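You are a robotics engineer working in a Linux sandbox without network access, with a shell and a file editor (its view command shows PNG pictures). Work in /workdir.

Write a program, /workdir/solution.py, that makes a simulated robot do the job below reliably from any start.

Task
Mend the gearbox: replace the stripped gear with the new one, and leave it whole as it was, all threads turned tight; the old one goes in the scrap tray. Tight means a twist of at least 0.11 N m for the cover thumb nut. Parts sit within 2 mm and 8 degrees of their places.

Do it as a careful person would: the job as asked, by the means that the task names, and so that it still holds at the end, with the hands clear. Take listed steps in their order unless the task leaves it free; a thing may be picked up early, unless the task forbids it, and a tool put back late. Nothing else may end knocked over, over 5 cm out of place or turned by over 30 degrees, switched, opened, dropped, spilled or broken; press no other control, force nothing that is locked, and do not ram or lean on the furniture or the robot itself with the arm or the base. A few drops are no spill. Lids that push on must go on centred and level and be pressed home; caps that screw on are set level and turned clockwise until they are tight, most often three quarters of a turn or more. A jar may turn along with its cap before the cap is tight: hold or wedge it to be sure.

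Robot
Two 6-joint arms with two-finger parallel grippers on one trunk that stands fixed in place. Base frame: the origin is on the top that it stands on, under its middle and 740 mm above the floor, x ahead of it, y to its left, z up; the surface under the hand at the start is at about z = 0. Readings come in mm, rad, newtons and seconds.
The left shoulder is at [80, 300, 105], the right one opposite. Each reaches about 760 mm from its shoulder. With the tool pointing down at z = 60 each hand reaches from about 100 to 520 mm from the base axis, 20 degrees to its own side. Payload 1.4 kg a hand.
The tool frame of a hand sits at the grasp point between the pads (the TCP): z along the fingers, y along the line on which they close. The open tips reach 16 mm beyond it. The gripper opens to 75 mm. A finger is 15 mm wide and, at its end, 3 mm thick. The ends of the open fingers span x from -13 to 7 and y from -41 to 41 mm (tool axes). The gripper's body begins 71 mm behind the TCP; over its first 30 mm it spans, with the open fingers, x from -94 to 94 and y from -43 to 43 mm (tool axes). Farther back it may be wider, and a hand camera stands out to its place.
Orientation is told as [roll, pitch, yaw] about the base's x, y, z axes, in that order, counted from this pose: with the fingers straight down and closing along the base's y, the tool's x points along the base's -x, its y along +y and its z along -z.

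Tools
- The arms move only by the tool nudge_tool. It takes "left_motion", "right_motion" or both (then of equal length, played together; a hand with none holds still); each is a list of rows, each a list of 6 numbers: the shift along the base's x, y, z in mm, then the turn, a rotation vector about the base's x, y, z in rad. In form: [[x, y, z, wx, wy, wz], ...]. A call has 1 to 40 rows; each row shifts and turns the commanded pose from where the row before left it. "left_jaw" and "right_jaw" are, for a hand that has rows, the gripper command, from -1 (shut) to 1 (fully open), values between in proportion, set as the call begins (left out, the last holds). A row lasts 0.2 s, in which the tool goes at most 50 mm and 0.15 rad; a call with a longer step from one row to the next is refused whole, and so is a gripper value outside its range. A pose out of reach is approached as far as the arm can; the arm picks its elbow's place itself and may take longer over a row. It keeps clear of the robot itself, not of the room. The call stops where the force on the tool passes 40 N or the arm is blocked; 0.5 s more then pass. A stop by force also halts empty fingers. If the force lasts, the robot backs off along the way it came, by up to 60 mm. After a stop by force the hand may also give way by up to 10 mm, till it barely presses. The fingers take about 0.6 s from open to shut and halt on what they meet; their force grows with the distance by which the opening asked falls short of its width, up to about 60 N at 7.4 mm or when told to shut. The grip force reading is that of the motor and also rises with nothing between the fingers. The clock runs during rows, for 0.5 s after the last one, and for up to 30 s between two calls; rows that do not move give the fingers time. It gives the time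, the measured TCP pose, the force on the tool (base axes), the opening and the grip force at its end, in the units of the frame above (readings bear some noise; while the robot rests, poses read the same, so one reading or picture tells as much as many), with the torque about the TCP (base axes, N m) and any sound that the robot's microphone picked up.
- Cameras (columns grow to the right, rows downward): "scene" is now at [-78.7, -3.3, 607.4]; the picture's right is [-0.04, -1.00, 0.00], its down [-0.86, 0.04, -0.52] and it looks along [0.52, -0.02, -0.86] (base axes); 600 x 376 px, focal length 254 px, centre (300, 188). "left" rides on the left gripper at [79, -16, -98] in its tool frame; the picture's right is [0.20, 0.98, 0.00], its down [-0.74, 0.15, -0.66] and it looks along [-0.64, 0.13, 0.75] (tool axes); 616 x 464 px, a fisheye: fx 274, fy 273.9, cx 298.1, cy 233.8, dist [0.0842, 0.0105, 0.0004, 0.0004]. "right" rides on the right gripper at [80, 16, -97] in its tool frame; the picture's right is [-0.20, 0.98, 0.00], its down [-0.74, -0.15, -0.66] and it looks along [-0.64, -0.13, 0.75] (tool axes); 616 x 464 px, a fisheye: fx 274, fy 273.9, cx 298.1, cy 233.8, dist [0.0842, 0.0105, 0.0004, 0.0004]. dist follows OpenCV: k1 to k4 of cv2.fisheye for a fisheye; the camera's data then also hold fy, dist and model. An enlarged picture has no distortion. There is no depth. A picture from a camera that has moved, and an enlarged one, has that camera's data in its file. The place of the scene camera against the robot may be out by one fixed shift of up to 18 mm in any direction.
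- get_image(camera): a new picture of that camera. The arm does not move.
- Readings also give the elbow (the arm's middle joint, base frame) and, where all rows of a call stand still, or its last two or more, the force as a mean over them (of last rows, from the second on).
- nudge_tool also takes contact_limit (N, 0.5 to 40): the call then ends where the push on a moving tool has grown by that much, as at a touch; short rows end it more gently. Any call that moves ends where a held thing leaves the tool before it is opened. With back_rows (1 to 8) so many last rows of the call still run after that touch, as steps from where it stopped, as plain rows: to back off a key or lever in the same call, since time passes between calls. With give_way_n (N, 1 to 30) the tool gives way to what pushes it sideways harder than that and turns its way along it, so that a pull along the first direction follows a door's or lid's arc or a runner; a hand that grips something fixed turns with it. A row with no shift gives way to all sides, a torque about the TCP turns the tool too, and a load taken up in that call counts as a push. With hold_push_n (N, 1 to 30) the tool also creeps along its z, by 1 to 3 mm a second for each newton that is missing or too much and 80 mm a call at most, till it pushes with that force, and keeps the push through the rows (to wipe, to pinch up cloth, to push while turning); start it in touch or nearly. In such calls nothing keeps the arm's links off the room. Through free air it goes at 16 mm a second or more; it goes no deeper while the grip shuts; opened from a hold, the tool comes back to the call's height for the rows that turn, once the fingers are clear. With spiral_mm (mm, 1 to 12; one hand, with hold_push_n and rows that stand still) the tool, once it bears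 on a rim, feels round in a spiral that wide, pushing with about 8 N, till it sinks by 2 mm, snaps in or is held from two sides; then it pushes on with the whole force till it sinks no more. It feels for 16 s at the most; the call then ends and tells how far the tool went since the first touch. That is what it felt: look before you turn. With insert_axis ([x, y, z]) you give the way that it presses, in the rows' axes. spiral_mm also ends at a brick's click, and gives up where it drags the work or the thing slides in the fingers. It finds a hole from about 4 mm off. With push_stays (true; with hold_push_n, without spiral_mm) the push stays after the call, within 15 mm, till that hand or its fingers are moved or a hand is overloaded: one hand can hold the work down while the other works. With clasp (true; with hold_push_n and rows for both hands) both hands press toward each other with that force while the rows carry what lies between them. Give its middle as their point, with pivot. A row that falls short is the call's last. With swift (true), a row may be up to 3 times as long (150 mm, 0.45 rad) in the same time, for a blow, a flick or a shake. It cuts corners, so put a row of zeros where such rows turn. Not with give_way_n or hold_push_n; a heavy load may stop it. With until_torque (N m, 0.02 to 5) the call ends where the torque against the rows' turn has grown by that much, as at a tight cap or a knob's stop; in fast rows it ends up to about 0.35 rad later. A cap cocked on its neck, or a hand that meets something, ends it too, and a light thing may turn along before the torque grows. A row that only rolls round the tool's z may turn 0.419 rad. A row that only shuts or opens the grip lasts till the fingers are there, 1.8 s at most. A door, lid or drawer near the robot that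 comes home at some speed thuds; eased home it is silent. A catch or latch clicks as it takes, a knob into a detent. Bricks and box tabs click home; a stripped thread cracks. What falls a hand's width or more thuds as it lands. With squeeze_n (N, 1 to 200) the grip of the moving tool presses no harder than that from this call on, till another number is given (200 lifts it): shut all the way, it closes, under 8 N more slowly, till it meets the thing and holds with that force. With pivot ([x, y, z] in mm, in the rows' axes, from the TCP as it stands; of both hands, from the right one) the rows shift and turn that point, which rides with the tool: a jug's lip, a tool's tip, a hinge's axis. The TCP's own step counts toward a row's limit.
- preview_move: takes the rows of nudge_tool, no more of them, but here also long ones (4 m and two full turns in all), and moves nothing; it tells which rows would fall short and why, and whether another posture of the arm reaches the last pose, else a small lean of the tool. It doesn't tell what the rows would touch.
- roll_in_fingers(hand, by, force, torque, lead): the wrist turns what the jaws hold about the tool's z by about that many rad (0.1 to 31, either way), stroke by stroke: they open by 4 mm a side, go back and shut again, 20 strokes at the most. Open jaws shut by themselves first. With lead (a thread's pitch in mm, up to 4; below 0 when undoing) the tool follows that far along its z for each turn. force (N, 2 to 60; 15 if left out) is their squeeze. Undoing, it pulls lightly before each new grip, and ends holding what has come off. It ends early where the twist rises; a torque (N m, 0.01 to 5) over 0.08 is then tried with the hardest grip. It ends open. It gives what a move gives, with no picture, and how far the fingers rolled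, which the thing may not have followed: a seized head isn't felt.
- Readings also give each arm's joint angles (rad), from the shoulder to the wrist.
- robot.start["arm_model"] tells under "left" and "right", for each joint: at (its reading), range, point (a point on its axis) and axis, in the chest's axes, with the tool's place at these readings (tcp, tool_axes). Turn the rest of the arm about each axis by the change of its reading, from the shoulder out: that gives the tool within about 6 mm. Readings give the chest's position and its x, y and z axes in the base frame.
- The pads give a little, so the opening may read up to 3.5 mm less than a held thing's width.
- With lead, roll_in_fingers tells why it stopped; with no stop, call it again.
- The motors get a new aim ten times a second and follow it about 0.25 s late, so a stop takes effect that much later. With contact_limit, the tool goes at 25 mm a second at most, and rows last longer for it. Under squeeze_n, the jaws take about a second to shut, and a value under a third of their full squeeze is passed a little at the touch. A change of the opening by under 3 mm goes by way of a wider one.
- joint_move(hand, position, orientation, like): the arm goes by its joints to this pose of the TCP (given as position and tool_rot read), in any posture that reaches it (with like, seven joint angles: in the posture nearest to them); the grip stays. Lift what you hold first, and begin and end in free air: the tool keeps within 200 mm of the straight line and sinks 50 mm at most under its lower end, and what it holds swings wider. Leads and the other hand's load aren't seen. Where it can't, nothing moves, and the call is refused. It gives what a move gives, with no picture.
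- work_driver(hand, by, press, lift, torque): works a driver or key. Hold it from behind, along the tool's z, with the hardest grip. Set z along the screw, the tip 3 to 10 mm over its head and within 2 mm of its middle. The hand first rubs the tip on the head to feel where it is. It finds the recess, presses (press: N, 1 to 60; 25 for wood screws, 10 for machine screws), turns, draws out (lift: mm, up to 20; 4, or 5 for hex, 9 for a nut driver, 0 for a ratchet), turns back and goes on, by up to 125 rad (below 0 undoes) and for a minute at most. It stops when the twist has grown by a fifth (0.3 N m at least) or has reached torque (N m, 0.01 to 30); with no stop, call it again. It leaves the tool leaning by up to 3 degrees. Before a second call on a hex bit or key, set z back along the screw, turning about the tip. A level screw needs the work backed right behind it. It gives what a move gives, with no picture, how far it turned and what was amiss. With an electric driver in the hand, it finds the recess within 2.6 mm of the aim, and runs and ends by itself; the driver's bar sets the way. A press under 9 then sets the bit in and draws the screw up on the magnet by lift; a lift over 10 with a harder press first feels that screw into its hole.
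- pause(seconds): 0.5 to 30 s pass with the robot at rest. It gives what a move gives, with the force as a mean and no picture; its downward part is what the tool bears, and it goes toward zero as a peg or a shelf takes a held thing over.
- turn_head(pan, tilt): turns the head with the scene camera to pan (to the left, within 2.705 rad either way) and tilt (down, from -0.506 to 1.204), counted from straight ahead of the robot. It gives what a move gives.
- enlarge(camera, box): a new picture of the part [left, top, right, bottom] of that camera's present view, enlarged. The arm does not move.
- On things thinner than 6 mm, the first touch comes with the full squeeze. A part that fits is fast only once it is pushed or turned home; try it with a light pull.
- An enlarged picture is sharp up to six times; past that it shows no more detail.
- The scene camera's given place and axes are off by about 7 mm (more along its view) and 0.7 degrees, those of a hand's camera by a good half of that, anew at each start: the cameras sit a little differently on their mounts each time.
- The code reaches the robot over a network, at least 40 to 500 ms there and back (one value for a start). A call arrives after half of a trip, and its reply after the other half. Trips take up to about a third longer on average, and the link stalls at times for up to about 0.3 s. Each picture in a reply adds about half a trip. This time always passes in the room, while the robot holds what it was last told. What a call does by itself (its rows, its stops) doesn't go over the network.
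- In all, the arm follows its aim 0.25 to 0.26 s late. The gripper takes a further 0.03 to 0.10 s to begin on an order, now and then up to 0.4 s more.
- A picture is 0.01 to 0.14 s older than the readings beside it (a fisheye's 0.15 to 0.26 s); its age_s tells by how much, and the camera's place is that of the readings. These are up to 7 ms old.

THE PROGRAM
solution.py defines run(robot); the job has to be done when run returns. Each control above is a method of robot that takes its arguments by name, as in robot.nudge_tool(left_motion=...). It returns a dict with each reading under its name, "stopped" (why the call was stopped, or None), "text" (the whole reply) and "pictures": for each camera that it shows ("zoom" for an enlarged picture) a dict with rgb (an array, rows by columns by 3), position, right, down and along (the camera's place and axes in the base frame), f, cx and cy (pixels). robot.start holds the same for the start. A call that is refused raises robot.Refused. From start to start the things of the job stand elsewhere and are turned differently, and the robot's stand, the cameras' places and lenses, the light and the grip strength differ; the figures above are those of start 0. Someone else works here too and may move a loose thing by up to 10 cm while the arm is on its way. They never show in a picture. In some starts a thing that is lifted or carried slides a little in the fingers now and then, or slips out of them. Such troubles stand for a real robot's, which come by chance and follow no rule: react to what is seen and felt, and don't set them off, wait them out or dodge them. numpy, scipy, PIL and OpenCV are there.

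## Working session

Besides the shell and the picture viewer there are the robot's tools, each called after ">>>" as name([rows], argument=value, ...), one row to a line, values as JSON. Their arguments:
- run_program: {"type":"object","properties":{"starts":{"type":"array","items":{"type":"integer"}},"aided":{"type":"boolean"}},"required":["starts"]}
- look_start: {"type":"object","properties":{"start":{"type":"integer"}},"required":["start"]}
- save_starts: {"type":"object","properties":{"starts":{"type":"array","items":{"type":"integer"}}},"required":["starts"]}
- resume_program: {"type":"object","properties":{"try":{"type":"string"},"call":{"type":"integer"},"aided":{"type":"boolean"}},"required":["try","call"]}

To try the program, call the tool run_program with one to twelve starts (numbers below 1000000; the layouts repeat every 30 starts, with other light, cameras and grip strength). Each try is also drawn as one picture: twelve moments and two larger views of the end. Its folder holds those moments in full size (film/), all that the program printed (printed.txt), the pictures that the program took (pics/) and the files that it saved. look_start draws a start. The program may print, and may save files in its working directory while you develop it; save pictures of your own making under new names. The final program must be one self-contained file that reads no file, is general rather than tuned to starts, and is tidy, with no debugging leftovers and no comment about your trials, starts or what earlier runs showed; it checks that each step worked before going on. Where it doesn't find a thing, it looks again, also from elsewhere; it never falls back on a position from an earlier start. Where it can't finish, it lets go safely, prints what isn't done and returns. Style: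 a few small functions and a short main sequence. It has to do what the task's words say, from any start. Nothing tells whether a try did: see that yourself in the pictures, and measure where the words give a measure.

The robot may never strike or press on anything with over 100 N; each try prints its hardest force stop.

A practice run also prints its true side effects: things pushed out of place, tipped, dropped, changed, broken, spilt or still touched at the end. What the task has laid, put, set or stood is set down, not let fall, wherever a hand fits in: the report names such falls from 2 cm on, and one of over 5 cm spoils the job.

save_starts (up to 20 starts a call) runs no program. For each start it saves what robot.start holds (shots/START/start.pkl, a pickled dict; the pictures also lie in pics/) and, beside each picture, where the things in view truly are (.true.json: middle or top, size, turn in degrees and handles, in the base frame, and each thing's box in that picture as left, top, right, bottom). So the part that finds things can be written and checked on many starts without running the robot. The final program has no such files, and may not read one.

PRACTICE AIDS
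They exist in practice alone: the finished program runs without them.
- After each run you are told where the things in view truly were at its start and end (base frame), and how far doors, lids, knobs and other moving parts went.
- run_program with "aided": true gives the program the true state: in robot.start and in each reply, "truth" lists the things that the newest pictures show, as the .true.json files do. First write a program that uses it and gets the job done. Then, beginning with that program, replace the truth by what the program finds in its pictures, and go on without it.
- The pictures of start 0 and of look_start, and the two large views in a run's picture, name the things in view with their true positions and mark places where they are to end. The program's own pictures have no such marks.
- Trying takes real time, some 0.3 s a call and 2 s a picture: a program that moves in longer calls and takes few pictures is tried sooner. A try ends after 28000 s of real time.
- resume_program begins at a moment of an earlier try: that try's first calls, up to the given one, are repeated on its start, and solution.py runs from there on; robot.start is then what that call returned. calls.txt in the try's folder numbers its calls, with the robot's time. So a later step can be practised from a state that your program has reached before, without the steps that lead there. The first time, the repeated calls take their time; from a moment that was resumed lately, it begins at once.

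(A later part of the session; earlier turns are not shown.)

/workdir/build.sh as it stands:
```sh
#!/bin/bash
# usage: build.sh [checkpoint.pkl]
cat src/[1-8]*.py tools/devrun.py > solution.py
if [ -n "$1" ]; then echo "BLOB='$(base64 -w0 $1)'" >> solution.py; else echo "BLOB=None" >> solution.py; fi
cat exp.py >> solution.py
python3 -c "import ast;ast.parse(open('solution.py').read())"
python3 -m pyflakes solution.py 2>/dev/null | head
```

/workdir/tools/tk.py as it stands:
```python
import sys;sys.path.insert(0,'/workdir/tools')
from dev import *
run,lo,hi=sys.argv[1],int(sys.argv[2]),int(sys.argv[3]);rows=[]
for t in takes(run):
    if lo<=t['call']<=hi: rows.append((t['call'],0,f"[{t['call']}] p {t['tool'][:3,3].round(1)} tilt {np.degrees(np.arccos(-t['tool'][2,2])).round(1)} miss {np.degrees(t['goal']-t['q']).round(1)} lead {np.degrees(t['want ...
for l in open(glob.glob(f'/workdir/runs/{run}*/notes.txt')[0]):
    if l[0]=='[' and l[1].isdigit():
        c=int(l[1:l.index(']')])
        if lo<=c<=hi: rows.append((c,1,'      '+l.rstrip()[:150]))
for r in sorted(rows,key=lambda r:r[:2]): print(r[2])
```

View /workdir/runs/035_start37/film.png

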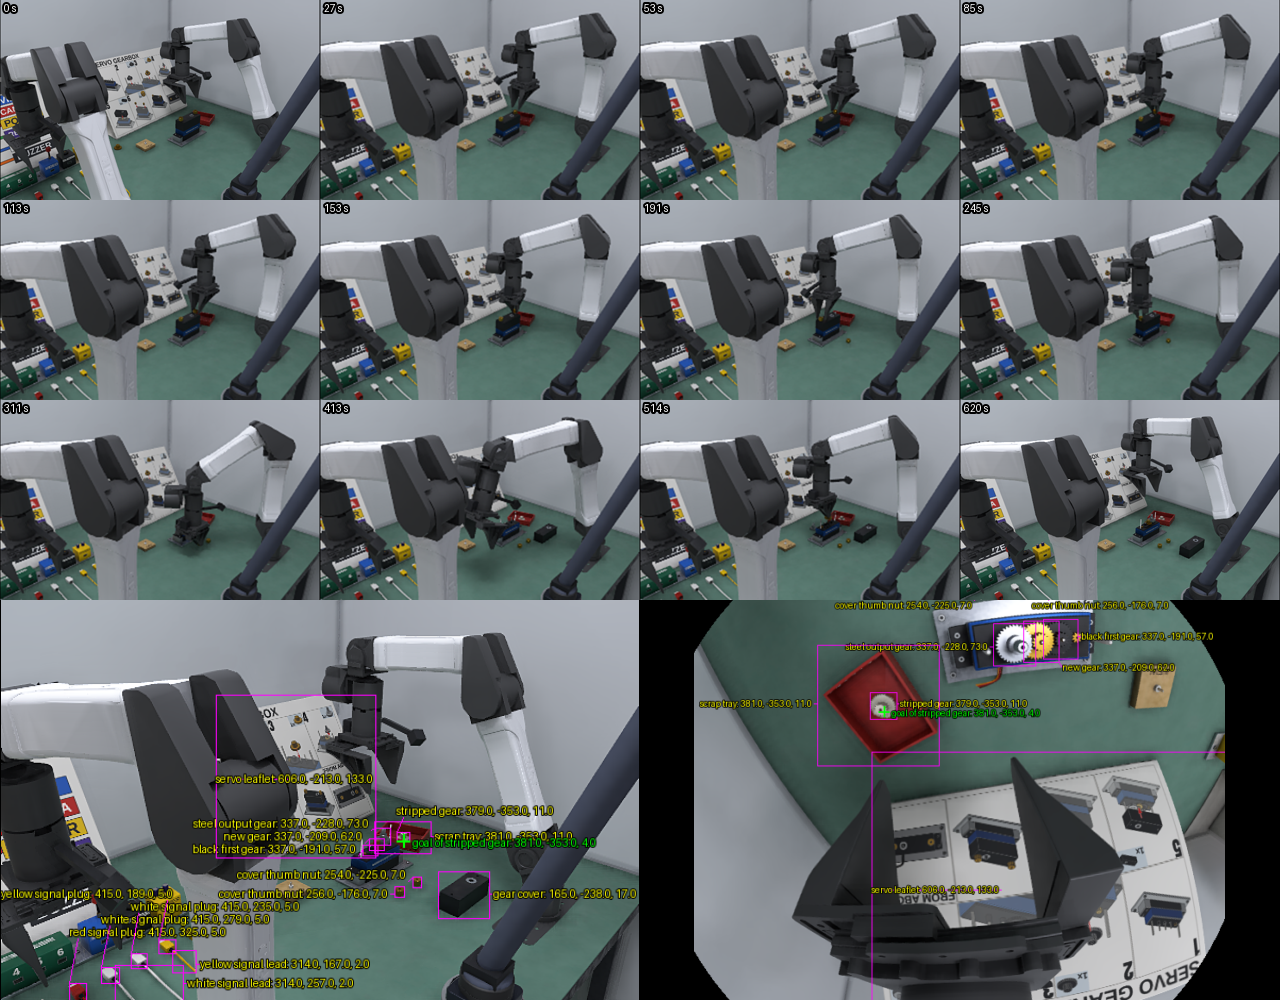

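```bash
cd /workdir && python3 tools/tk.py 035_start57 203 250 | cut -c1-165 | grep -v "look" | head -52
```

```text
      [203] identify new gear [226.63 184.29   0.  ] 0.0 inf [inf inf inf] TRUE [ 90 229   7]t0
[204] p [ 87.   97.9 129.5] tilt 20.3 miss [-0.   0.8 -0.9  0.3  0.3 -0.3] lead [-0.2 -0.7  0.6 -0.5 -0.3 -0.3] F [5. 4. 3.]
      [206] identify new gear [ 92.13 231.61   0.65] 1.0 0.13 [0.89 1.02 1.06] TRUE [ 90 229   7]t0
      [206] grip 2.8 [45. 24.] [ 0.43 34.07]
[207] p [ 88.1 226.3  59.2] tilt 24.0 miss [ 0.1  0.9 -0.6 -0.3  0.1 -0. ] lead [ 0.2 -0.7  0.6 -0.5  0.3  0.4] F [-0. -1. -0.]
[208] p [ 92.1 232.1  62.4] tilt 25.5 miss [0.  0.4 0.8 0.4 0.  0. ] lead [ 0.3  0.6 -0.5 -0.5  0.3  0.4] F [ -8. -10.  -3.]
[209] p [ 85.1 224.9  48.4] tilt 22.3 miss [-0.1 -0.4 -0.3 -1.  -0.1 -0.1] lead [0.3 0.7 0.4 0.4 0.3 0.4] F [6. 7. 3.]
      [209] TROUBLE fit the arm did not get where it was sent TRUE [ 90 229   7]t0
[210] p [ 82.3 221.3  32.8] tilt 20.7 miss [ 0.  -0.1 -3.1  1.6  0.1  0.1] lead [ 0.3  0.7  0.4 -0.1  0.3  0.4] F [6. 7. 1.]
[211] p [ 82.2 217.1 130.6] tilt 27.2 miss [  0.3   5.4 -10.    4.8   0.1   0.4] lead [-0.3 -0.7 -0.4  0.1 -0.3 -0.4] F [-2. -1. -2.]
      [211] grip 2.8 [45. 24.] [ 0.43 34.07]
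[212] p [ 86.9 228.4  54.8] tilt 24.3 miss [-0.2  1.5 -2.8  1.6 -0.1  0. ] lead [ 0.2 -0.2  0.8 -0.5  0.2  0.3] F [5. 7. 3.]
      [213] hover new gear [ 91.98 232.05   2.04] by [-0.15  0.44  1.39  0.34 -0.29 -0.24] 0.17 TRUE [ 90 229   7]t0
[214] p [ 87.1 228.3  45.5] tilt 23.9 miss [-0.2  0.8 -1.5  0.7 -0.2 -0.1] lead [ 0.1  0.4  0.5 -0.3  0.2  0.3] F [ 9. 11.  2.]
[215] p [ 88.9 227.4  44.5] tilt 24.1 miss [ 0.1  0.7 -1.   0.4 -0.1 -0.1] lead [-0.1  0.9 -0.4 -0.2 -0.1 -0.2] F [-5. -8. -3.]
[216] p [ 90.  232.3  49. ] tilt 25.0 miss [-0.1  0.2  0.8  0.  -0.  -0.1] lead [ 0.1  1.1 -1.   0.2 -0.2 -0.3] F [ -8. -10.  -2.]
[217] p [ 87.3 228.8  25.9] tilt 23.4 miss [-0.1 -0.5  0.8 -0.9  0.  -0.1] lead [ 0.1 -0.6  0.6 -0.3 -0.1 -0.1] F [3. 4. 2.]
[218] p [ 87.9 229.9  24.2] tilt 24.1 miss [-0.1  0.2 -0.3  0.2 -0.  -0. ] lead [ 0.1 -0.7  0.7 -0.4 -0.1 -0.1] F [-6. -5. -2.]
[219] p [ 88.4 229.4  25.3] tilt 24.1 miss [-0.1  0.2  0.4 -0.5  0.  -0.1] lead [ 0.1 -0.7  0.7 -0.4 -0.1 -0.1] F [4. 4. 1.]
[220] p [ 87.9 229.9  24.5] tilt 24.2 miss [-0.1  0.3  0.4 -0.5  0.  -0. ] lead [ 0.1 -0.7  0.7 -0.4 -0.1 -0.1] F [7. 8. 2.]
[221] p [ 88.  229.7  24.1] tilt 24.2 miss [-0.1  0.4  0.7 -0.9  0.1 -0.1] lead [ 0.1 -0.7  0.7 -0.4 -0.1 -0. ] F [3. 5. 3.]
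[222] p [ 88.1 229.7  24.2] tilt 24.3 miss [-0.1  0.5  1.  -1.2  0.1 -0.2] lead [ 0.1 -0.7  0.7 -0.4 -0.1 -0. ] F [6. 8. 4.]
      [222] touch True 0.26 [6.3 8.4 3.8]
[223] p [ 90.  231.7  37.4] tilt 25.3 miss [-0.1  0.7  1.1 -0.5 -0.  -0.1] lead [ 0.1 -0.7 -0.7  0.4 -0.1 -0.1] F [ -7. -10.  -4.]
[224] p [ 90.4 232.4  38.9] tilt 25.4 miss [-0.   0.6  1.6 -0.8  0.1 -0. ] lead [ 0.1 -1.  -1.   0.6 -0.1 -0.1] F [-1. -1. -1.]
      [224] closed 0.4 10.4
[225] p [ 90.4 232.4  38.9] tilt 25.5 miss [-0.   0.8  1.2 -0.5  0.1 -0. ] lead [ 0.1 -1.  -1.   0.6 -0.1 -0.1] F [-2. -2. -1.]
      [225] TROUBLE fit the fingers missed the new gear TRUE [ 90 229   7]t0
[226] p [ 88.4 231.2  37.4] tilt 25.0 miss [-0.1  0.  -0.3 -0.3 -0.  -0.1] lead [ 0.1 -0.2  0.2  0.3 -0.2  0.1] F [-4. -6. -2.]
[227] p [ 87.3 230.8 127.7] tilt 29.6 miss [-0.1  4.2 -8.4  4.4 -0.  -0. ] lead [-0.1  0.6 -0.5  0.3 -0.2 -0.3] F [-6. -9. -4.]
[228] p [ -1.1   1.1 128.7] tilt 0.9 miss [ 0.1 -0.5  0.8 -0.7  0.7 -0.2] lead [-0.1 -0.8  0.8 -0.4 -0.2 -0.2] F [4. 6. 3.]
      [230] SITS? new gear TRUE [ 90 229   7]t0
      [230] sits [0. 0. 0.] inf
[231] p [ 92.7 102.4 131.5] tilt 19.9 miss [-0.3  0.7 -0.4  0.6 -0.9 -0.1] lead [-0.1 -0.9  0.8 -0.4 -0.2 -0.3] F [1. 2. 0.]
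      [233] identify new gear [ 89.66 233.44  -0.54] 1.0 0.14 [0.86 1.01 1.09] TRUE [ 90 229   7]t0
      [233] grip 2.8 [45. 24.] [ 0.43 32.87]
[234] p [ 87.1 224.2  58.9] tilt 24.1 miss [ 0.6  2.3 -3.   0.9  0.5  0.4] lead [ 0.1 -0.9  0.8 -0.4  0.2  0.3] F [-5. -8. -2.]
[235] p [ 85.4 229.4  55.7] tilt 24.4 miss [-0.   1.6 -2.6  1.3 -0.  -0.2] lead [ 0.2  0.9 -0.9  0.3  0.3  0.3] F [-11. -14.  -5.]
      [236] hover new gear [ 88.83 233.64  -0.11] by [-0.83  0.2   0.43  0.44  0.08  0.53] 0.13 TRUE [ 90 229   7]t0
[237] p [ 84.1 228.6  32.4] tilt 23.0 miss [-0.1 -0.1 -2.1  1.3 -0.1 -0.1] lead [ 0.2  1.   0.8 -0.7  0.2  0.3] F [ -8. -11.  -4.]
[238] p [ 86.8 230.4  48.5] tilt 24.4 miss [ 0.1  0.1  1.5 -1.2 -0.1 -0.1] lead [-0.1 -0.7 -0.2  0.3 -0.2 -0.3] F [6. 7. 1.]
[239] p [ 86.5 231.7  41.6] tilt 24.3 miss [ 0.  -0.   0.2  0.1  0.1  0. ] lead [ 0.1  0.6  0.3 -0.3 -0.3 -0.4] F [-0. -0.  0.]
[240] p [ 84.  230.5  23.9] tilt 23.4 miss [-0.1 -0.4  0.7 -0.9  0.1  0. ] lead [ 0.1 -0.8  0.2 -0.2 -0.2 -0.2] F [7. 8. 2.]
[241] p [ 84.4 230.9  23.5] tilt 24.0 miss [-0.1  0.3 -0.2 -0.1  0.1 -0.1] lead [ 0.1 -0.9  0.3 -0.2 -0.2 -0.1] F [1. 2. 0.]
[242] p [ 84.4 231.   23.5] tilt 24.1 miss [-0.1  0.4  0.  -0.3  0.1 -0.1] lead [ 0.1 -0.9  0.3 -0.2 -0.2 -0.1] F [8. 9. 2.]
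[243] p [ 84.6 231.5  23.1] tilt 24.3 miss [-0.1  0.5  0.2 -0.4  0.1 -0.1] lead [ 0.1 -0.9  0.3 -0.2 -0.2 -0.1] F [-1. -0. -0.]
[244] p [ 85.  232.   23.3] tilt 24.5 miss [-0.1  0.6  0.4 -0.5  0.1 -0. ] lead [ 0.1 -0.9  0.3 -0.2 -0.2 -0.1] F [5. 7. 1.]
[245] p [ 84.7 232.5  22. ] tilt 24.7 miss [-0.3  0.8  0.3 -0.4 -0.2 -0.1] lead [ 0.1  0.9  0.3 -0.2 -0.2 -0.1] F [6. 6. 6.]
      [245] touch True 0.17 [6.4 6.4 5.6]
[246] p [ 84.6 231.5  22.5] tilt 24.6 miss [-0.2  0.9 -2.   1.6 -0.2 -0.1] lead [ 0.1  0.9 -0.3  0.2 -0.2 -0.1] F [-3. -3. -0.]
[247] p [ 84.9 232.1  23.8] tilt 24.3 miss [-0.2  0.2 -0.2  0.3 -0.  -0. ] lead [ 0.1  0.6  0.3 -0.4 -0.1 -0.1] F [-4. -6. -1.]
      [247] closed 10.4 10.4
```

```bash
cd /workdir && awk '/CHECKPOINT fasten/{n++} n==1' runs/035_start46/notes.txt | grep -E "gauge|landed|pull|touch|closed" | sed 's/\[ *0 -42 *87\]t0//' | cut -c1-150 | head -56
```

```text
[451] touch True 1.08 [ 0.6 -0.5  6.7]
[453] closed 14.1 14.7
[457] gauge [ 0.79 -0.64 23.9 ] by [-1.67 -0.64  1.62  0.   -0.14 -0.  ] 0.09 at [-2.28 44.7  91.6 ] TRUE [ -1  43 100]t0 
[460] gauge [ 0.6  -0.72 24.15] by [-0.18 -0.08  0.25  0.01 -0.06 -0.  ] 0.07 at [-1.14 43.74 91.34] TRUE [  1  41 100]t0 
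[474] landed [-0.27 -0.65 -1.01] 146.36 TRUE [ 2 39 94]t1 
[476] pull [-0.08  0.04 10.7 ] [-1.5  0.2 -2.1]
[479] gauge [ 0.65 -0.69 24.08] by [ 0.05  0.03 -0.07  0.01 -0.05 -0.  ] 0.06 at [ 1.1  40.35 98.84] TRUE [  3  38 108]t0 
[491] landed [ 0.01 -0.51 -0.96] 146.9 TRUE [ 2 40 94]t1 
[493] pull [-0.27  0.53 10.19] [-2.4  0.8 -2.5]
[496] gauge [ 0.67 -0.66 24.04] by [ 0.02  0.03 -0.04  0.01 -0.02 -0.  ] 0.05 at [-0.11 41.43 99.73] TRUE [  2  39 109]t0 
[508] landed [ 0.01  0.31 -0.97] 146.4 TRUE [ 2 40 94]t1 
[510] pull [ 1.41  0.34 10.43] [-1.1 -0.6 -2.1]
[513] gauge [ 0.58 -0.68 24.14] by [-0.1  -0.02  0.1   0.01 -0.   -0.  ] 0.05 at [-0.15 42.3  98.81] TRUE [  2  40 108]t0 
[516] gauge [ 0.79 -0.67 23.85] by [ 0.21  0.01  0.68  0.01 -0.05 -0.  ] 0.05 at [ 0.79 42.42 92.78] TRUE [  2  40 101]t0 
[524] landed [ 0.52 -0.38 -0.72] 146.53 TRUE [ 2 40 94]t1 
[526] pull [ 1.8   0.36 10.92] [ 0.1 -0.1 -1.3]
[529] gauge [ 0.73 -0.63 23.95] by [-0.06  0.04  0.1   0.01  0.05 -0.  ] 0.05 at [ 1.29 42.8  99.43] TRUE [  3  41 108]t0 
[537] landed [-0.24  1.13 -0.88] 146.27 TRUE [ 1 41 94]t1 
[539] pull [-0.77  0.8   8.99] [-0.5 -0.9 -2. ]
[542] gauge [ 0.61 -0.69 24.1 ] by [-0.12 -0.06  0.15  0.01  0.02 -0.  ] 0.05 at [ 0.77 43.96 98.23] TRUE [  2  42 107]t1 
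[550] landed [-0.83 -0.12 -1.02] 146.53 TRUE [ 1 40 94]t1 
[552] pull [-0.56 -1.68  9.12] [ 0.4  1.4 -1.5]
[555] gauge [ 0.69 -0.69 23.96] by [ 0.08 -0.01 -0.14  0.01 -0.03 -0.  ] 0.05 at [-1.8  41.19 96.79] TRUE [  0  39 106]t1 
[567] landed [-0.27  0.07 -0.83] 146.26 TRUE [ 1 40 94]t0 
[569] pull [-1.47 -0.78  9.82] [-0.7  0.  -2.5]
[572] gauge [ 0.68 -0.68 23.96] by [-0.02  0.02  0.01  0.01 -0.02 -0.  ] 0.05 at [-0.29 41.16 98.4 ] TRUE [  1  39 107]t0 
[575] gauge [ 0.78 -0.65 23.82] by [ 0.1   0.02  0.71  0.01 -0.03 -0.  ] 0.06 at [ 0.66 42.47 93.94] TRUE [  2  40 103]t1 
[583] landed [-0.78 -0.94 -0.77] 146.84 TRUE [ 1 39 94]t1 
[585] pull [-1.76 -1.29  9.91] [-1.   0.7 -2.7]
[588] gauge [ 0.68 -0.67 23.95] by [-0.1  -0.02  0.13  0.   -0.03 -0.  ] 0.06 at [-0.94 40.44 99.38] TRUE [  0  38 108]t1 
[600] landed [-0.39 -0.18 -0.88] 146.85 TRUE [ 1 40 94]t1 
[602] pull [ 0.71  1.07 13.49] [-2.8 -1.1 -1.4]
[605] gauge [ 0.62 -0.66 24.02] by [-0.06  0.02  0.08  0.01  0.04 -0.  ] 0.05 at [ 0.98 42.71 99.37] TRUE [  3  40 108]t1 
[615] landed [ 0.94  1.   -0.98] 146.69 TRUE [ 3 41 94]t0 
[617] pull [0.82 0.42 9.12] [ 2.7  2.1 -0.3]
[620] gauge [ 0.72 -0.66 23.89] by [ 0.11 -0.   -0.13  0.01 -0.   -0.  ] 0.06 at [ 2.24 41.41 98.51] TRUE [  4  39 107]t1 
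[632] landed [ 1.42  0.28 -0.93] 147.17 TRUE [ 3 40 94]t1 
[634] pull [ 0.42 -0.07 10.03] [-1.4 -1.3 -1.8]
[637] gauge [ 0.56 -0.73 24.05] by [-0.16 -0.08  0.16  0.01 -0.06 -0.  ] 0.07 at [ 1.23 41.31 99.13] TRUE [  3  39 108]t1 
[641] landed [-0.03  0.34 -0.98] 146.89 TRUE [ 2 40 94]t1 
[643] pull [ 0.43 -0.37 10.12] [-1.3 -0.5 -2.4]
[646] gauge [ 0.66 -0.68 23.94] by [ 0.1   0.05 -0.11  0.01  0.01 -0.  ] 0.06 at [ 2.5  41.66 98.87] TRUE [  4  39 108]t1 
[658] landed [-0.07 -1.99 -0.85] 146.86 TRUE [ 2 38 94]t1 
[660] pull [-0.76 -2.09  8.63] [-0.1  0.8 -3.2]
[663] gauge [ 0.44 -0.74 24.13] by [-0.22 -0.06  0.19  0.01  0.   -0.  ] 0.05 at [-2.47 40.68 95.95] TRUE [ -1  38 105]t1 
[675] landed [ 1.65 -0.08 -1.13] 147.0 TRUE [ 3 40 94]t0 
[677] pull [ 1.22 -1.47  9.05] [-1.6 -0.4 -2.3]
[680] gauge [ 0.42 -0.73 24.15] by [-0.02  0.01  0.02  0.01  0.06 -0.  ] 0.05 at [ 0.92 42.2  99.  ] TRUE [  3  40 108]t1 
[683] gauge [ 2.18  0.05 22.08] by [ 1.76  0.78 -1.14  0.    0.13 -0.  ] 0.3 at [ 1.33 39.28 95.66] TRUE [  2  39 103]t1 
[688] landed [-0.56  0.43 -1.35] 146.51 TRUE [ 0 42 92]t0 
[690] pull [-1.01 -0.59  1.01] [ -4.5   0.4 -11.2]
```

```bash
cd /workdir; ./build.sh; wc -l src/*.py; cat src/10_geometry.py src/20_vision.py src/30_models.py
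```

```text
   72 src/10_geometry.py
  225 src/20_vision.py
  137 src/30_models.py
  256 src/40_arm.py
  129 src/50_sight.py
  406 src/60_bench.py
  304 src/70_steps.py
   29 src/80_main.py
 1558 total
from dataclasses import dataclass
from functools import cache, cached_property
from itertools import islice, product

import cv2
import numpy as np
from scipy.ndimage import binary_fill_holes, binary_opening, distance_transform_edt, gaussian_filter
from scipy.optimize import least_squares
from scipy.spatial.transform import Rotation

# ---------------------------------------------------------------- poses (4 x 4, mm and rad)

X, Y, Z = np.eye(3)
DOWN = np.diag([-1.0, 1.0, -1.0])
LEVER = 100.0                                   # mm that weigh as much as one rad


def pose(position=(0, 0, 0), axes=np.eye(3)):
    T = np.eye(4)
    T[:3, :3], T[:3, 3] = axes, position
    return T


def turn(vector):
    return cv2.Rodrigues(np.array(vector, float))[0]


def twist(six):
    return pose(six[:3], turn(six[3:]))


def inverse(T):
    return pose(-T[:3, :3].T @ T[:3, 3], T[:3, :3].T)


def carry(T, points):
    return np.asarray(points, float) @ T[:3, :3].T + T[:3, 3]


def step_between(A, B):
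    """Shift and rotation vector, in the outer frame, that take pose A to pose B."""
    return np.r_[B[:3, 3] - A[:3, 3], Rotation.from_matrix(B[:3, :3] @ A[:3, :3].T).as_rotvec()]


def stepped(T, six):
    return pose(T[:3, 3] + six[:3], turn(six[3:]) @ T[:3, :3])


def shifted(T, shift):
    return pose(T[:3, 3] + shift, T[:3, :3])


def unit(v):
    v = np.asarray(v, float)
    return v / np.maximum(np.linalg.norm(v, axis=-1, keepdims=True), 1e-9)


def length(v):
    return np.linalg.norm(v, axis=-1)


def yaw_of(T):
    return np.arctan2(-T[0, 1], T[1, 1])


def tilt_of(T):
    return np.arccos(np.clip(T[2, 2], -1, 1))


def wrapped(angle, period=2 * np.pi):
    return (angle + period / 2) % period - period / 2


# ---------------------------------------------------------------- pictures and edge fitting

# Mixes of red, green and blue that rise from the inside of an outline to its outside.
DARK, BRIGHT, BLACK = np.full(3, 1 / 3), np.full(3, -1 / 3), np.array([-0.5, 0, 1])
NOT_GREEN, BRASS, BLUE = np.array([-1.0, 1, 0]), np.array([-0.7, 0, 0.7]), np.array([1.0, 0, -1])


class Picture:
    """A camera's picture; `read` is the camera's pose as the robot reads it."""

    cast = np.zeros(2)                          # the light's tint, as logs of green over red and over blue

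    def __init__(self, data):
        self.rgb = np.asarray(data["rgb"], np.float32)
        axes = Rotation.from_matrix(np.column_stack([data["right"], data["down"], data["along"]]))
        self.read = pose(data["position"], axes.as_matrix())
        self.focal = np.array([data["f"], data.get("fy", data["f"])])
        self.centre = np.array([data["cx"], data["cy"]]) - 0.5
        self.dist = data["dist"] if data.get("model") == "fisheye" else None
        self.size = np.array(self.rgb.shape[1::-1])

    def bent(self, angle):
        return angle * np.polyval([*self.dist[::-1], 1], angle ** 2)

    def pixel(self, q):
        """Pixels of points given in the camera's frame."""
        q = np.asarray(q, float)
        if self.dist is None:
            return q[..., :2] / np.maximum(q[..., 2:], 1e-3) * self.focal + self.centre
        angle = np.arctan2(length(q[..., :2]), q[..., 2])
        return unit(q[..., :2]) * self.bent(angle)[..., None] * self.focal + self.centre

    def ray(self, pixel):
        """Unit rays, in the camera's frame, through pixels."""
        flat = (np.asarray(pixel, float) - self.centre) / self.focal
        angle = np.arctan(length(flat))
        if self.dist is not None:
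            angles = np.linspace(0, 1.8, 400)
            angle = np.interp(length(flat), self.bent(angles), angles)
        return np.concatenate([unit(flat) * np.sin(angle)[..., None], np.cos(angle)[..., None]], -1)

    def holds(self, pixel, margin=2):
        return np.all((pixel >= margin) & (pixel < self.size - 1 - margin), -1)

    @cached_property
    def tint(self):
        smooth = np.log(cv2.GaussianBlur(self.rgb, (0, 0), 0.8) + 6)
        return smooth[..., 1:2] - smooth[..., ::2]

    def coloured(self, colour):
        """The mask of one colour: mat (the green bench), other, brass, red or glare."""
        over_red, over_blue = (self.tint - self.cast).transpose(2, 0, 1)
        mat = (over_red > 0.12) & (np.abs(over_blue - 0.1) < 0.2)
        return {"mat": mat, "other": ~mat, "brass": (over_blue > 0.5) & (over_red > -0.9),
                "red": (over_red < -0.5) & (over_blue < 0.3), "glare": self.rgb[..., :2].min(2) > 240}[colour]

    def covered_by(self, T, *bodies, grown=0):
        """The mask of convex bodies, given by their points in the frame T."""
        mask = np.zeros(self.rgb.shape[:2], np.uint8)
        for points in bodies:
            pixels = self.pixel(carry(T, points)).clip(-5000, 5000).astype(np.int32)
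            cv2.fillConvexPoly(mask, cv2.convexHull(pixels), 1)
        return cv2.distanceTransform(1 - mask, cv2.DIST_L2, 3) <= grown

    def sample(self, pixel, image=None):
        """Interpolated values at pixels."""
        image = self.rgb if image is None else np.asarray(image, np.float32)
        flat = np.asarray(pixel, np.float32).reshape(-1, 2)
        grid = np.resize(flat, (len(flat) // 1024 + 1, 1024, 2))
        values = cv2.remap(image, grid, None, cv2.INTER_LINEAR, borderMode=cv2.BORDER_REPLICATE)
        return values.reshape(-1, *image.shape[2:])[:len(flat)].reshape(*np.shape(pixel)[:-1], *image.shape[2:])


def edges(points, tangents, outward, mix):
    """Edge samples as rows: point, tangent, outward direction, colour mix."""
    return np.hstack(np.broadcast_arrays(points, tangents, outward, mix)).astype(float)


def line(a, b, outward, mix, spacing=2.5):
    a, b = np.asarray(a, float), np.asarray(b, float)
    count = max(2, int(length(b - a) / spacing))
    share = (np.arange(count)[:, None] + 0.5) / count
    return edges(a + share * (b - a), unit(b - a), outward, mix)


def circle(centre, radius, mix, count=24):
    angle = np.arange(count) * 2 * np.pi / count
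    radial = np.column_stack([np.cos(angle), np.sin(angle), 0 * angle])
    return edges(np.add(centre, radius * radial), np.cross(Z, radial), radial, mix)


def rectangle(half_x, half_y, z, mix, spacing=2.5):
    sides = []
    for s in (-1, 1):
        sides.append(line((s * half_x, 1.5 - half_y, z), (s * half_x, half_y - 1.5, z), s * X, mix, spacing))
        sides.append(line((1.5 - half_x, s * half_y, z), (half_x - 1.5, s * half_y, z), s * Y, mix, spacing))
    return np.vstack(sides)


def box_contour(half_x, half_y, low, high, eye, mix):
    """The upper and upright edges that bound a box as seen from `eye`."""
    top = rectangle(half_x, half_y, high, mix)
    parts = [top[np.sum((eye - top[:, :3]) * top[:, 6:9], 1) < 0]]
    for sx in (-1, 1):
        for sy in (-1, 1):
            if (sx * eye[0] > half_x) != (sy * eye[1] > half_y):
                x, y = sx * half_x, sy * half_y
                parts.append(line((x, y, low + 1), (x, y, high - 1), unit((sx, sy, 0)), mix))
    return np.vstack(parts)


def flanks(centre, radius, low, high, eye, mix, spacing=1.5):
    """The two lines that bound an upright cylinder as seen from `eye`."""
    side = unit(np.cross(Z, np.r_[eye[:2] - centre[:2], 0] + 1e-6))
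    feet = [np.r_[centre[:2], 0] + s * radius * side for s in (-1, 1)]
    return np.vstack([line(f + low * Z, f + high * Z, s * side, mix, spacing) for f, s in zip(feet, (-1, 1))])


def behind_box(points, eye, low, high):
    """Which points an axis-aligned box hides from `eye`."""
    way = eye - points + 1e-9
    near, far = np.sort([(low - points) / way, (high - points) / way], 0)
    enter, leave = np.maximum(near.max(1), 0), np.minimum(far.min(1), 1)
    return (leave - enter) * length(way) > 0.6


def find_edges(picture, T, rows, reach):
    """Search across each edge sample. Returns pixels, normals, offsets to the best edge, strengths."""
    at = picture.pixel(carry(T, rows[:, :3]))
    along = unit(picture.pixel(carry(T, rows[:, :3] + 0.1 * rows[:, 3:6])) - at)
    out = picture.pixel(carry(T, rows[:, :3] + 0.1 * rows[:, 6:9])) - at
    normal = along[:, ::-1] * (1, -1)
    normal *= np.where(np.sum(normal * out, 1) < 0, -1, 1)[:, None]
    steps = np.arange(-reach - 1, reach + 1.1, 0.5)
    grid = at[:, None] + steps[:, None] * normal[:, None]
    colour = sum(picture.sample(grid + k * along[:, None]) for k in (-1, 0, 1)) / 3
    profile = np.einsum("nsc,nc->ns", colour, rows[:, 9:])
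    rise = profile[:, 4:] - profile[:, :-4]
    offsets = steps[2:-2]
    peak = (rise[:, 1:-1] >= rise[:, :-2]) & (rise[:, 1:-1] > rise[:, 2:])
    merit = np.where(peak, np.sqrt(np.maximum(rise[:, 1:-1], 0)) * np.exp(-0.5 * (offsets[1:-1] / reach) ** 2), 0)
    index, best = np.arange(len(rows)), merit.argmax(1) + 1
    before, here, after = (rise[index, best + k] for k in (-1, 0, 1))
    fine = np.clip(0.25 * (before - after) / np.minimum(before - 2 * here + after, -1e-6), -0.25, 0.25)
    return at, normal, offsets[best] + fine, np.where(merit.max(1) > 0, here, 0)


def fit_outline(picture, T, outline, spread, reaches=(6, 4, 2.5, 2, 1.5), hidden=None):
    """Refine the pose T of a thing in the camera's frame, so that its outline lies on the picture's edges.

    `outline(eye)` gives the edge samples; `spread` is how far T may be off, in the thing's own axes;
    `hidden` masks pixels that show something else. Returns the pose and the share of matched samples.
    """
    spread, total, share = np.asarray(spread, float), np.zeros(6), 0.0
    for reach in reaches:
        rows = outline(inverse(T)[:3, 3])
        at = picture.pixel(carry(T, rows[:, :3]))
        seen = picture.holds(at, 3)
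        if hidden is not None:
            seen &= picture.sample(at, hidden) == 0
        rows = rows[seen]
        if len(rows) < 8:
            return T, 0.0
        at, normal, offset, strength = find_edges(picture, T, rows, reach)
        slopes = np.column_stack([np.sum((picture.pixel(carry(T @ twist(1e-4 * e), rows[:, :3])) - at) * normal, 1)
                                  for e in np.eye(6)]) / 1e-4 * spread
        trust, change = np.clip((strength - 4) / 12, 0, 1), np.zeros(6)
        for width in (reach, 0.5 * reach, 0.35 * reach, 0.35 * reach):
            weight = trust / (1 + ((offset - slopes @ change) / width) ** 2) ** 2 / (0.5 * reach) ** 2
            change = np.linalg.solve(slopes.T * weight @ slopes + np.eye(6), slopes.T * weight @ offset - total)
        total += change
        T = T @ twist(change * spread)
        share = np.mean(trust * (np.abs(offset - slopes @ change) < 1.0))
    return T, share


def fit_hull(picture, camera, mask, T, points, spread, hidden):
    """Refine the pose T of a thing, so that its `points` reach as far as its `mask` in every direction.

    Returns the pose and the misfit: the mean miss in mm, with a share for straying from T.
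    """
    contours = cv2.findContours(mask.astype(np.uint8), cv2.RETR_EXTERNAL, cv2.CHAIN_APPROX_SIMPLE)[0]
    if not contours:
        return T, np.inf
    compass, view = circle((0, 0, 0), 1, DARK, 36)[:, :2], inverse(camera)
    extent = (np.vstack(contours)[:, 0] @ compass.T).max(0) + 0.5
    spread, total, hidden = np.asarray(spread, float), np.zeros(6), hidden.astype(np.float32)
    per_pixel = length(T[:3, 3] - camera[:3, 3]) / picture.focal[0]
    for width in (4, 2, 1, 0.6, 0.4, 0.3, 0.3):
        pixels = picture.pixel(carry(view @ T, points))
        outermost = (pixels @ compass.T).argmax(0)
        at = pixels[outermost]
        seen = picture.holds(at) & (picture.sample(at, hidden) == 0)
        if seen.sum() < 15:
            return T, np.inf
        miss = (extent - np.sum(at * compass, 1)) * per_pixel
        moved = [picture.pixel(carry(view @ stepped(T, 1e-4 * e), points[outermost])) for e in np.eye(6)]
        slopes = np.sum((np.array(moved) - at) * compass, 2).T / 1e-4 * spread * per_pixel
        weight = seen / (1 + (miss / width) ** 2) / width ** 2
        change = np.linalg.solve(slopes.T * weight @ slopes + np.eye(6), slopes.T * weight @ miss - total)
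        total += change
        T = stepped(T, change * spread)
    return T, np.abs(miss - slopes @ change)[seen].mean() + 0.02 * total @ total


def find_mark(picture, T, mark, reach):
    """Find a round mark on a thing whose pose in the camera's frame is about T.

    Returns how far the mark lies from its place, in the thing's axes, and its likeness from 0 to 1.
    """
    centre, radius, band, sense = mark
    step = band / 12
    count = int((reach + radius + band) / step)
    offsets = step * np.dstack(np.meshgrid(*[np.arange(-count, count + 1)] * 2, [0]))
    image = np.log(picture.sample(picture.pixel(carry(T, centre + offsets))).mean(2) + 20)
    rim = count - int((radius + band) / step)
    beyond = length(offsets[rim:-rim, rim:-rim]) - radius
    support = (np.abs(beyond) < band) / np.sum(np.abs(beyond) < band)
    pattern = sense * np.tanh(beyond / 0.2)
    pattern -= np.sum(pattern * support)
    variance = cv2.filter2D(image ** 2, -1, support) - cv2.filter2D(image, -1, support) ** 2
    likeness = cv2.filter2D(image, -1, pattern * support) / np.sqrt((variance + 0.003) * np.sum(pattern ** 2 * support))
    best = np.unravel_index(np.where(length(offsets) < reach, likeness, -1).argmax(), image.shape)
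    return offsets[best], likeness[best]

# ---------------------------------------------------------------- shapes
# The gearbox's frame: origin on the bench under the cover's middle, y along the row of gears, z up.

STUDS = np.array([[0, -42.0, 0], [0, 42.0, 0]])
OUTPUT_PIN = np.array([0, -20.0, 0])
COVER_HALF, COVER_TOP, DECK, STUD_TOP = (19.0, 49.0), 80.5, 47.0, 86.0
NUT_RADIUS, NUT_HEIGHT = 8.0, 14.0
PAD = np.array([1.0, 0, 16.5])                  # the middle of the fingertips in the tool's frame


def finger_outline(gap):
    """Both fingers' contours in the tool's frame, seen with the jaws wide apart."""
    def finger(s):
        def at(x, thickness, z):
            return x, s * (gap / 2 + thickness), z
        return np.vstack([line(at(6.5, 0.5, 16), at(6.5, 2, 16), Z, DARK, 0.4),
                          line(at(6.5, 2.4, 14.5), at(6.5, 6.85, -9), s * Y, DARK, 1.5),
                          line(at(6.5, 7.8, -12.5), at(6.5, 15.2, -30), s * Y, DARK, 1.5),
                          line(at(4, 0, 16.8), at(-3.5, 0, 16.7), Z, DARK, 1.5),
                          line(at(-6.1, 0, 15), at(-20.7, 0, -2), -X, DARK, 1.5)])
    return np.vstack([finger(-1), finger(1)])


def finger_mask(picture, tool, gap):
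    """The pixels that the fingers and the gripper's body may cover; `tool` is given in the camera's frame."""
    lower = [(7.5, -1, 17.5), (7.5, 3, 17.5), (-5.5, -1, 17.5), (-5.5, 3, 17.5), (7.5, 8, -11), (7.5, -1, -11), (-30, -1, -11)]
    upper = lower[4:] + [(7.5, 30, -58), (7.5, -1, -58), (-68, -1, -58)]
    fingers = [(np.array(part) + (0, gap / 2, 0)) * (1, s, 1) for s in (-1, 1) for part in (lower, upper)]
    return picture.covered_by(tool, *fingers, [(x, y, z) for x in (-90, 9) for y in (-70, 0, 70) for z in (-56, -75)])


@cache
def hand_points(gap):
    """Points on the fingers, on the bars that carry them and on the underside of the gripper's body and camera."""
    fingers = [(x, side * (gap / 2 + thickness), PAD[2] - rise)
               for rise in (0, 6, 12, 20, 28, 40, 52) for x in np.linspace(-4.5 - 0.88 * rise, 7, 2 + rise // 7)
               for thickness in (0, 2.2 + 0.195 * rise + 0.23 * max(rise - 27, 0)) for side in (-1, 1)]
    bars = [(x, y * (gap / 2 + 28), -47) for x in np.linspace(-94, 7, 16) for y in np.linspace(-1, 1, 17)]
    body = [(x, y, -71) for x in np.linspace(-100, 20, 16) for y in np.linspace(-43, 43, 11)]
    return np.array(fingers + bars + body + [(x, y, -82) for x in (65, 85, 105) for y in (-5, 15, 35)])


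def rings(*sizes):
    """Points on level circles, each given by its radius and height."""
    return np.vstack([circle(height * Z, radius, DARK, 48)[:, :3] for radius, height in sizes])


def corners(half_x, half_y, low, high):
    return np.array([(x, y, z) for x in (-half_x, half_x) for y in (-half_y, half_y) for z in (low, high)], float)


def gearbox_outline(eye, covered=True):
    """The edges of the gearbox that can be seen from `eye`."""
    top = COVER_TOP if covered else DECK
    parts = [rectangle(34.85, 74.8, 4.9, NOT_GREEN), rectangle(18.05, 64.05, 26.8, DARK), rectangle(*COVER_HALF, 38.3, BLUE)]
    if covered:
        parts += [box_contour(*COVER_HALF, 39, top, eye, DARK), circle(OUTPUT_PIN + COVER_TOP * Z, 9, BRIGHT)]
    else:
        parts += [rectangle(16.75, 46.8, 48, -BLUE)] + [flanks(stud, 2, 50, 82, eye, BRIGHT) for stud in STUDS]
    for sx in (-1, 1):
        for sy in (-1, 1):
            parts += [circle((27 * sx, 68 * sy, 8), 1.37, DARK, 8), circle((10 * sx, 58 * sy, 30), 1.03, DARK, 8),
                      circle((10 * sx, 58 * sy, 30), 2.39, BRIGHT, 8)]
    rows = np.vstack(parts)
    blocks = [((-19, -49, 5), (19, 49, top - 0.1)), ((-17.5, -63.5, 5), (17.5, 63.5, 26.5))]
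    if covered:
        blocks += [(stud + (-8, -8, COVER_TOP), stud + (8, 8, COVER_TOP + NUT_HEIGHT)) for stud in STUDS]
    hidden = np.any([behind_box(rows[:, :3], eye, np.array(low), np.array(high)) for low, high in blocks], 0)
    return rows[~hidden]


def cover_outline(eye):
    """The edges that bound the loose cover as seen from `eye`, and the ring on it."""
    foot, height = rectangle(*COVER_HALF, 0, BLACK), COVER_TOP - DECK
    return np.vstack([box_contour(*COVER_HALF, 0, height, eye, BLACK), circle(OUTPUT_PIN + height * Z, 9, BRIGHT),
                      foot[np.sum((eye - foot[:, :3]) * foot[:, 6:9], 1) > 0]])


def gearbox_blocks(covered):
    """Half width, half length and height of the blocks that hold the gearbox."""
    upper = [(*COVER_HALF, COVER_TOP), (8, 50, 95)] if covered else [(*COVER_HALF, 49), (13, 34, 70), (4, 45, 87)]
    return [(35, 75, 8), (18, 64, 30)] + upper


@dataclass(eq=False)
class Part:
    """A part that comes off. Its frame stands on the middle of its underside, with z along its hole."""

    name: str
    seat: np.ndarray            # where it belongs
    entry: float                # the height at which it meets its pin or stud
    colour: str
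    hull: np.ndarray            # points that span what shows in that colour
    rests: tuple                # the tilts, in degrees, at which it can lie on the bench
    neck: float                 # the height of the fingertips on it when it stands upright
    ledge: float                # the height of what is under the fingertips then
    width: float                # the gap between the fingers then
    waist: tuple = None         # height and width of the grip on it when it does not stand upright
    mark: tuple = None          # a round mark on top: centre, radius, band, 1 if dark inside and -1 if bright
    fitted: bool = True
    place: np.ndarray = None    # its pose on the bench, if known
    seen: np.ndarray = None     # where it last was, if it is lost
    held: np.ndarray = None     # its pose in the tool's frame
    gap: float = 0.0

    @property
    def body(self):
        return np.vstack([self.hull, self.hull * (1, 1, 0)])

    @property
    def radius(self):
        return length(self.hull[:, :2]).max()

    @property
    def round(self):
        return self.waist is not None


def thumb_nut(stud):
    return Part("thumb nut", stud + COVER_TOP * Z, STUD_TOP, "brass", rings((6.8, 0), (8, 2), (8, 12), (6.8, 14)),
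                (0, 90), 4.5, 0, 14.7, waist=(7, 14.7))


def middle_gear(name, colour, fitted):
    return Part(name, np.array([0, -1.3, 55]), 70, colour, rings((13.45, 0), (13.45, 4), (7.05, 14)),
                (0, 124, 180), 5.5, 4, 10.4, waist=(2, 24), fitted=fitted)


def output_gear():
    return Part("output gear", OUTPUT_PIN + 59 * Z, 73.8, "other", rings((13.45, 6), (6.5, 14), (4, 27.3)),
                (0, 118), 7.5, 6, 12.4, waist=(3, 24), mark=(27.3 * Z, 1.33, 1.3, 1))


def gear_cover():
    return Part("cover", DECK * Z, 57.2, "other", corners(*COVER_HALF, 33.5, 33.5),
                (0,), 17, 0, 37.6, mark=(OUTPUT_PIN + 33.5 * Z, 9, 3, -1))
```

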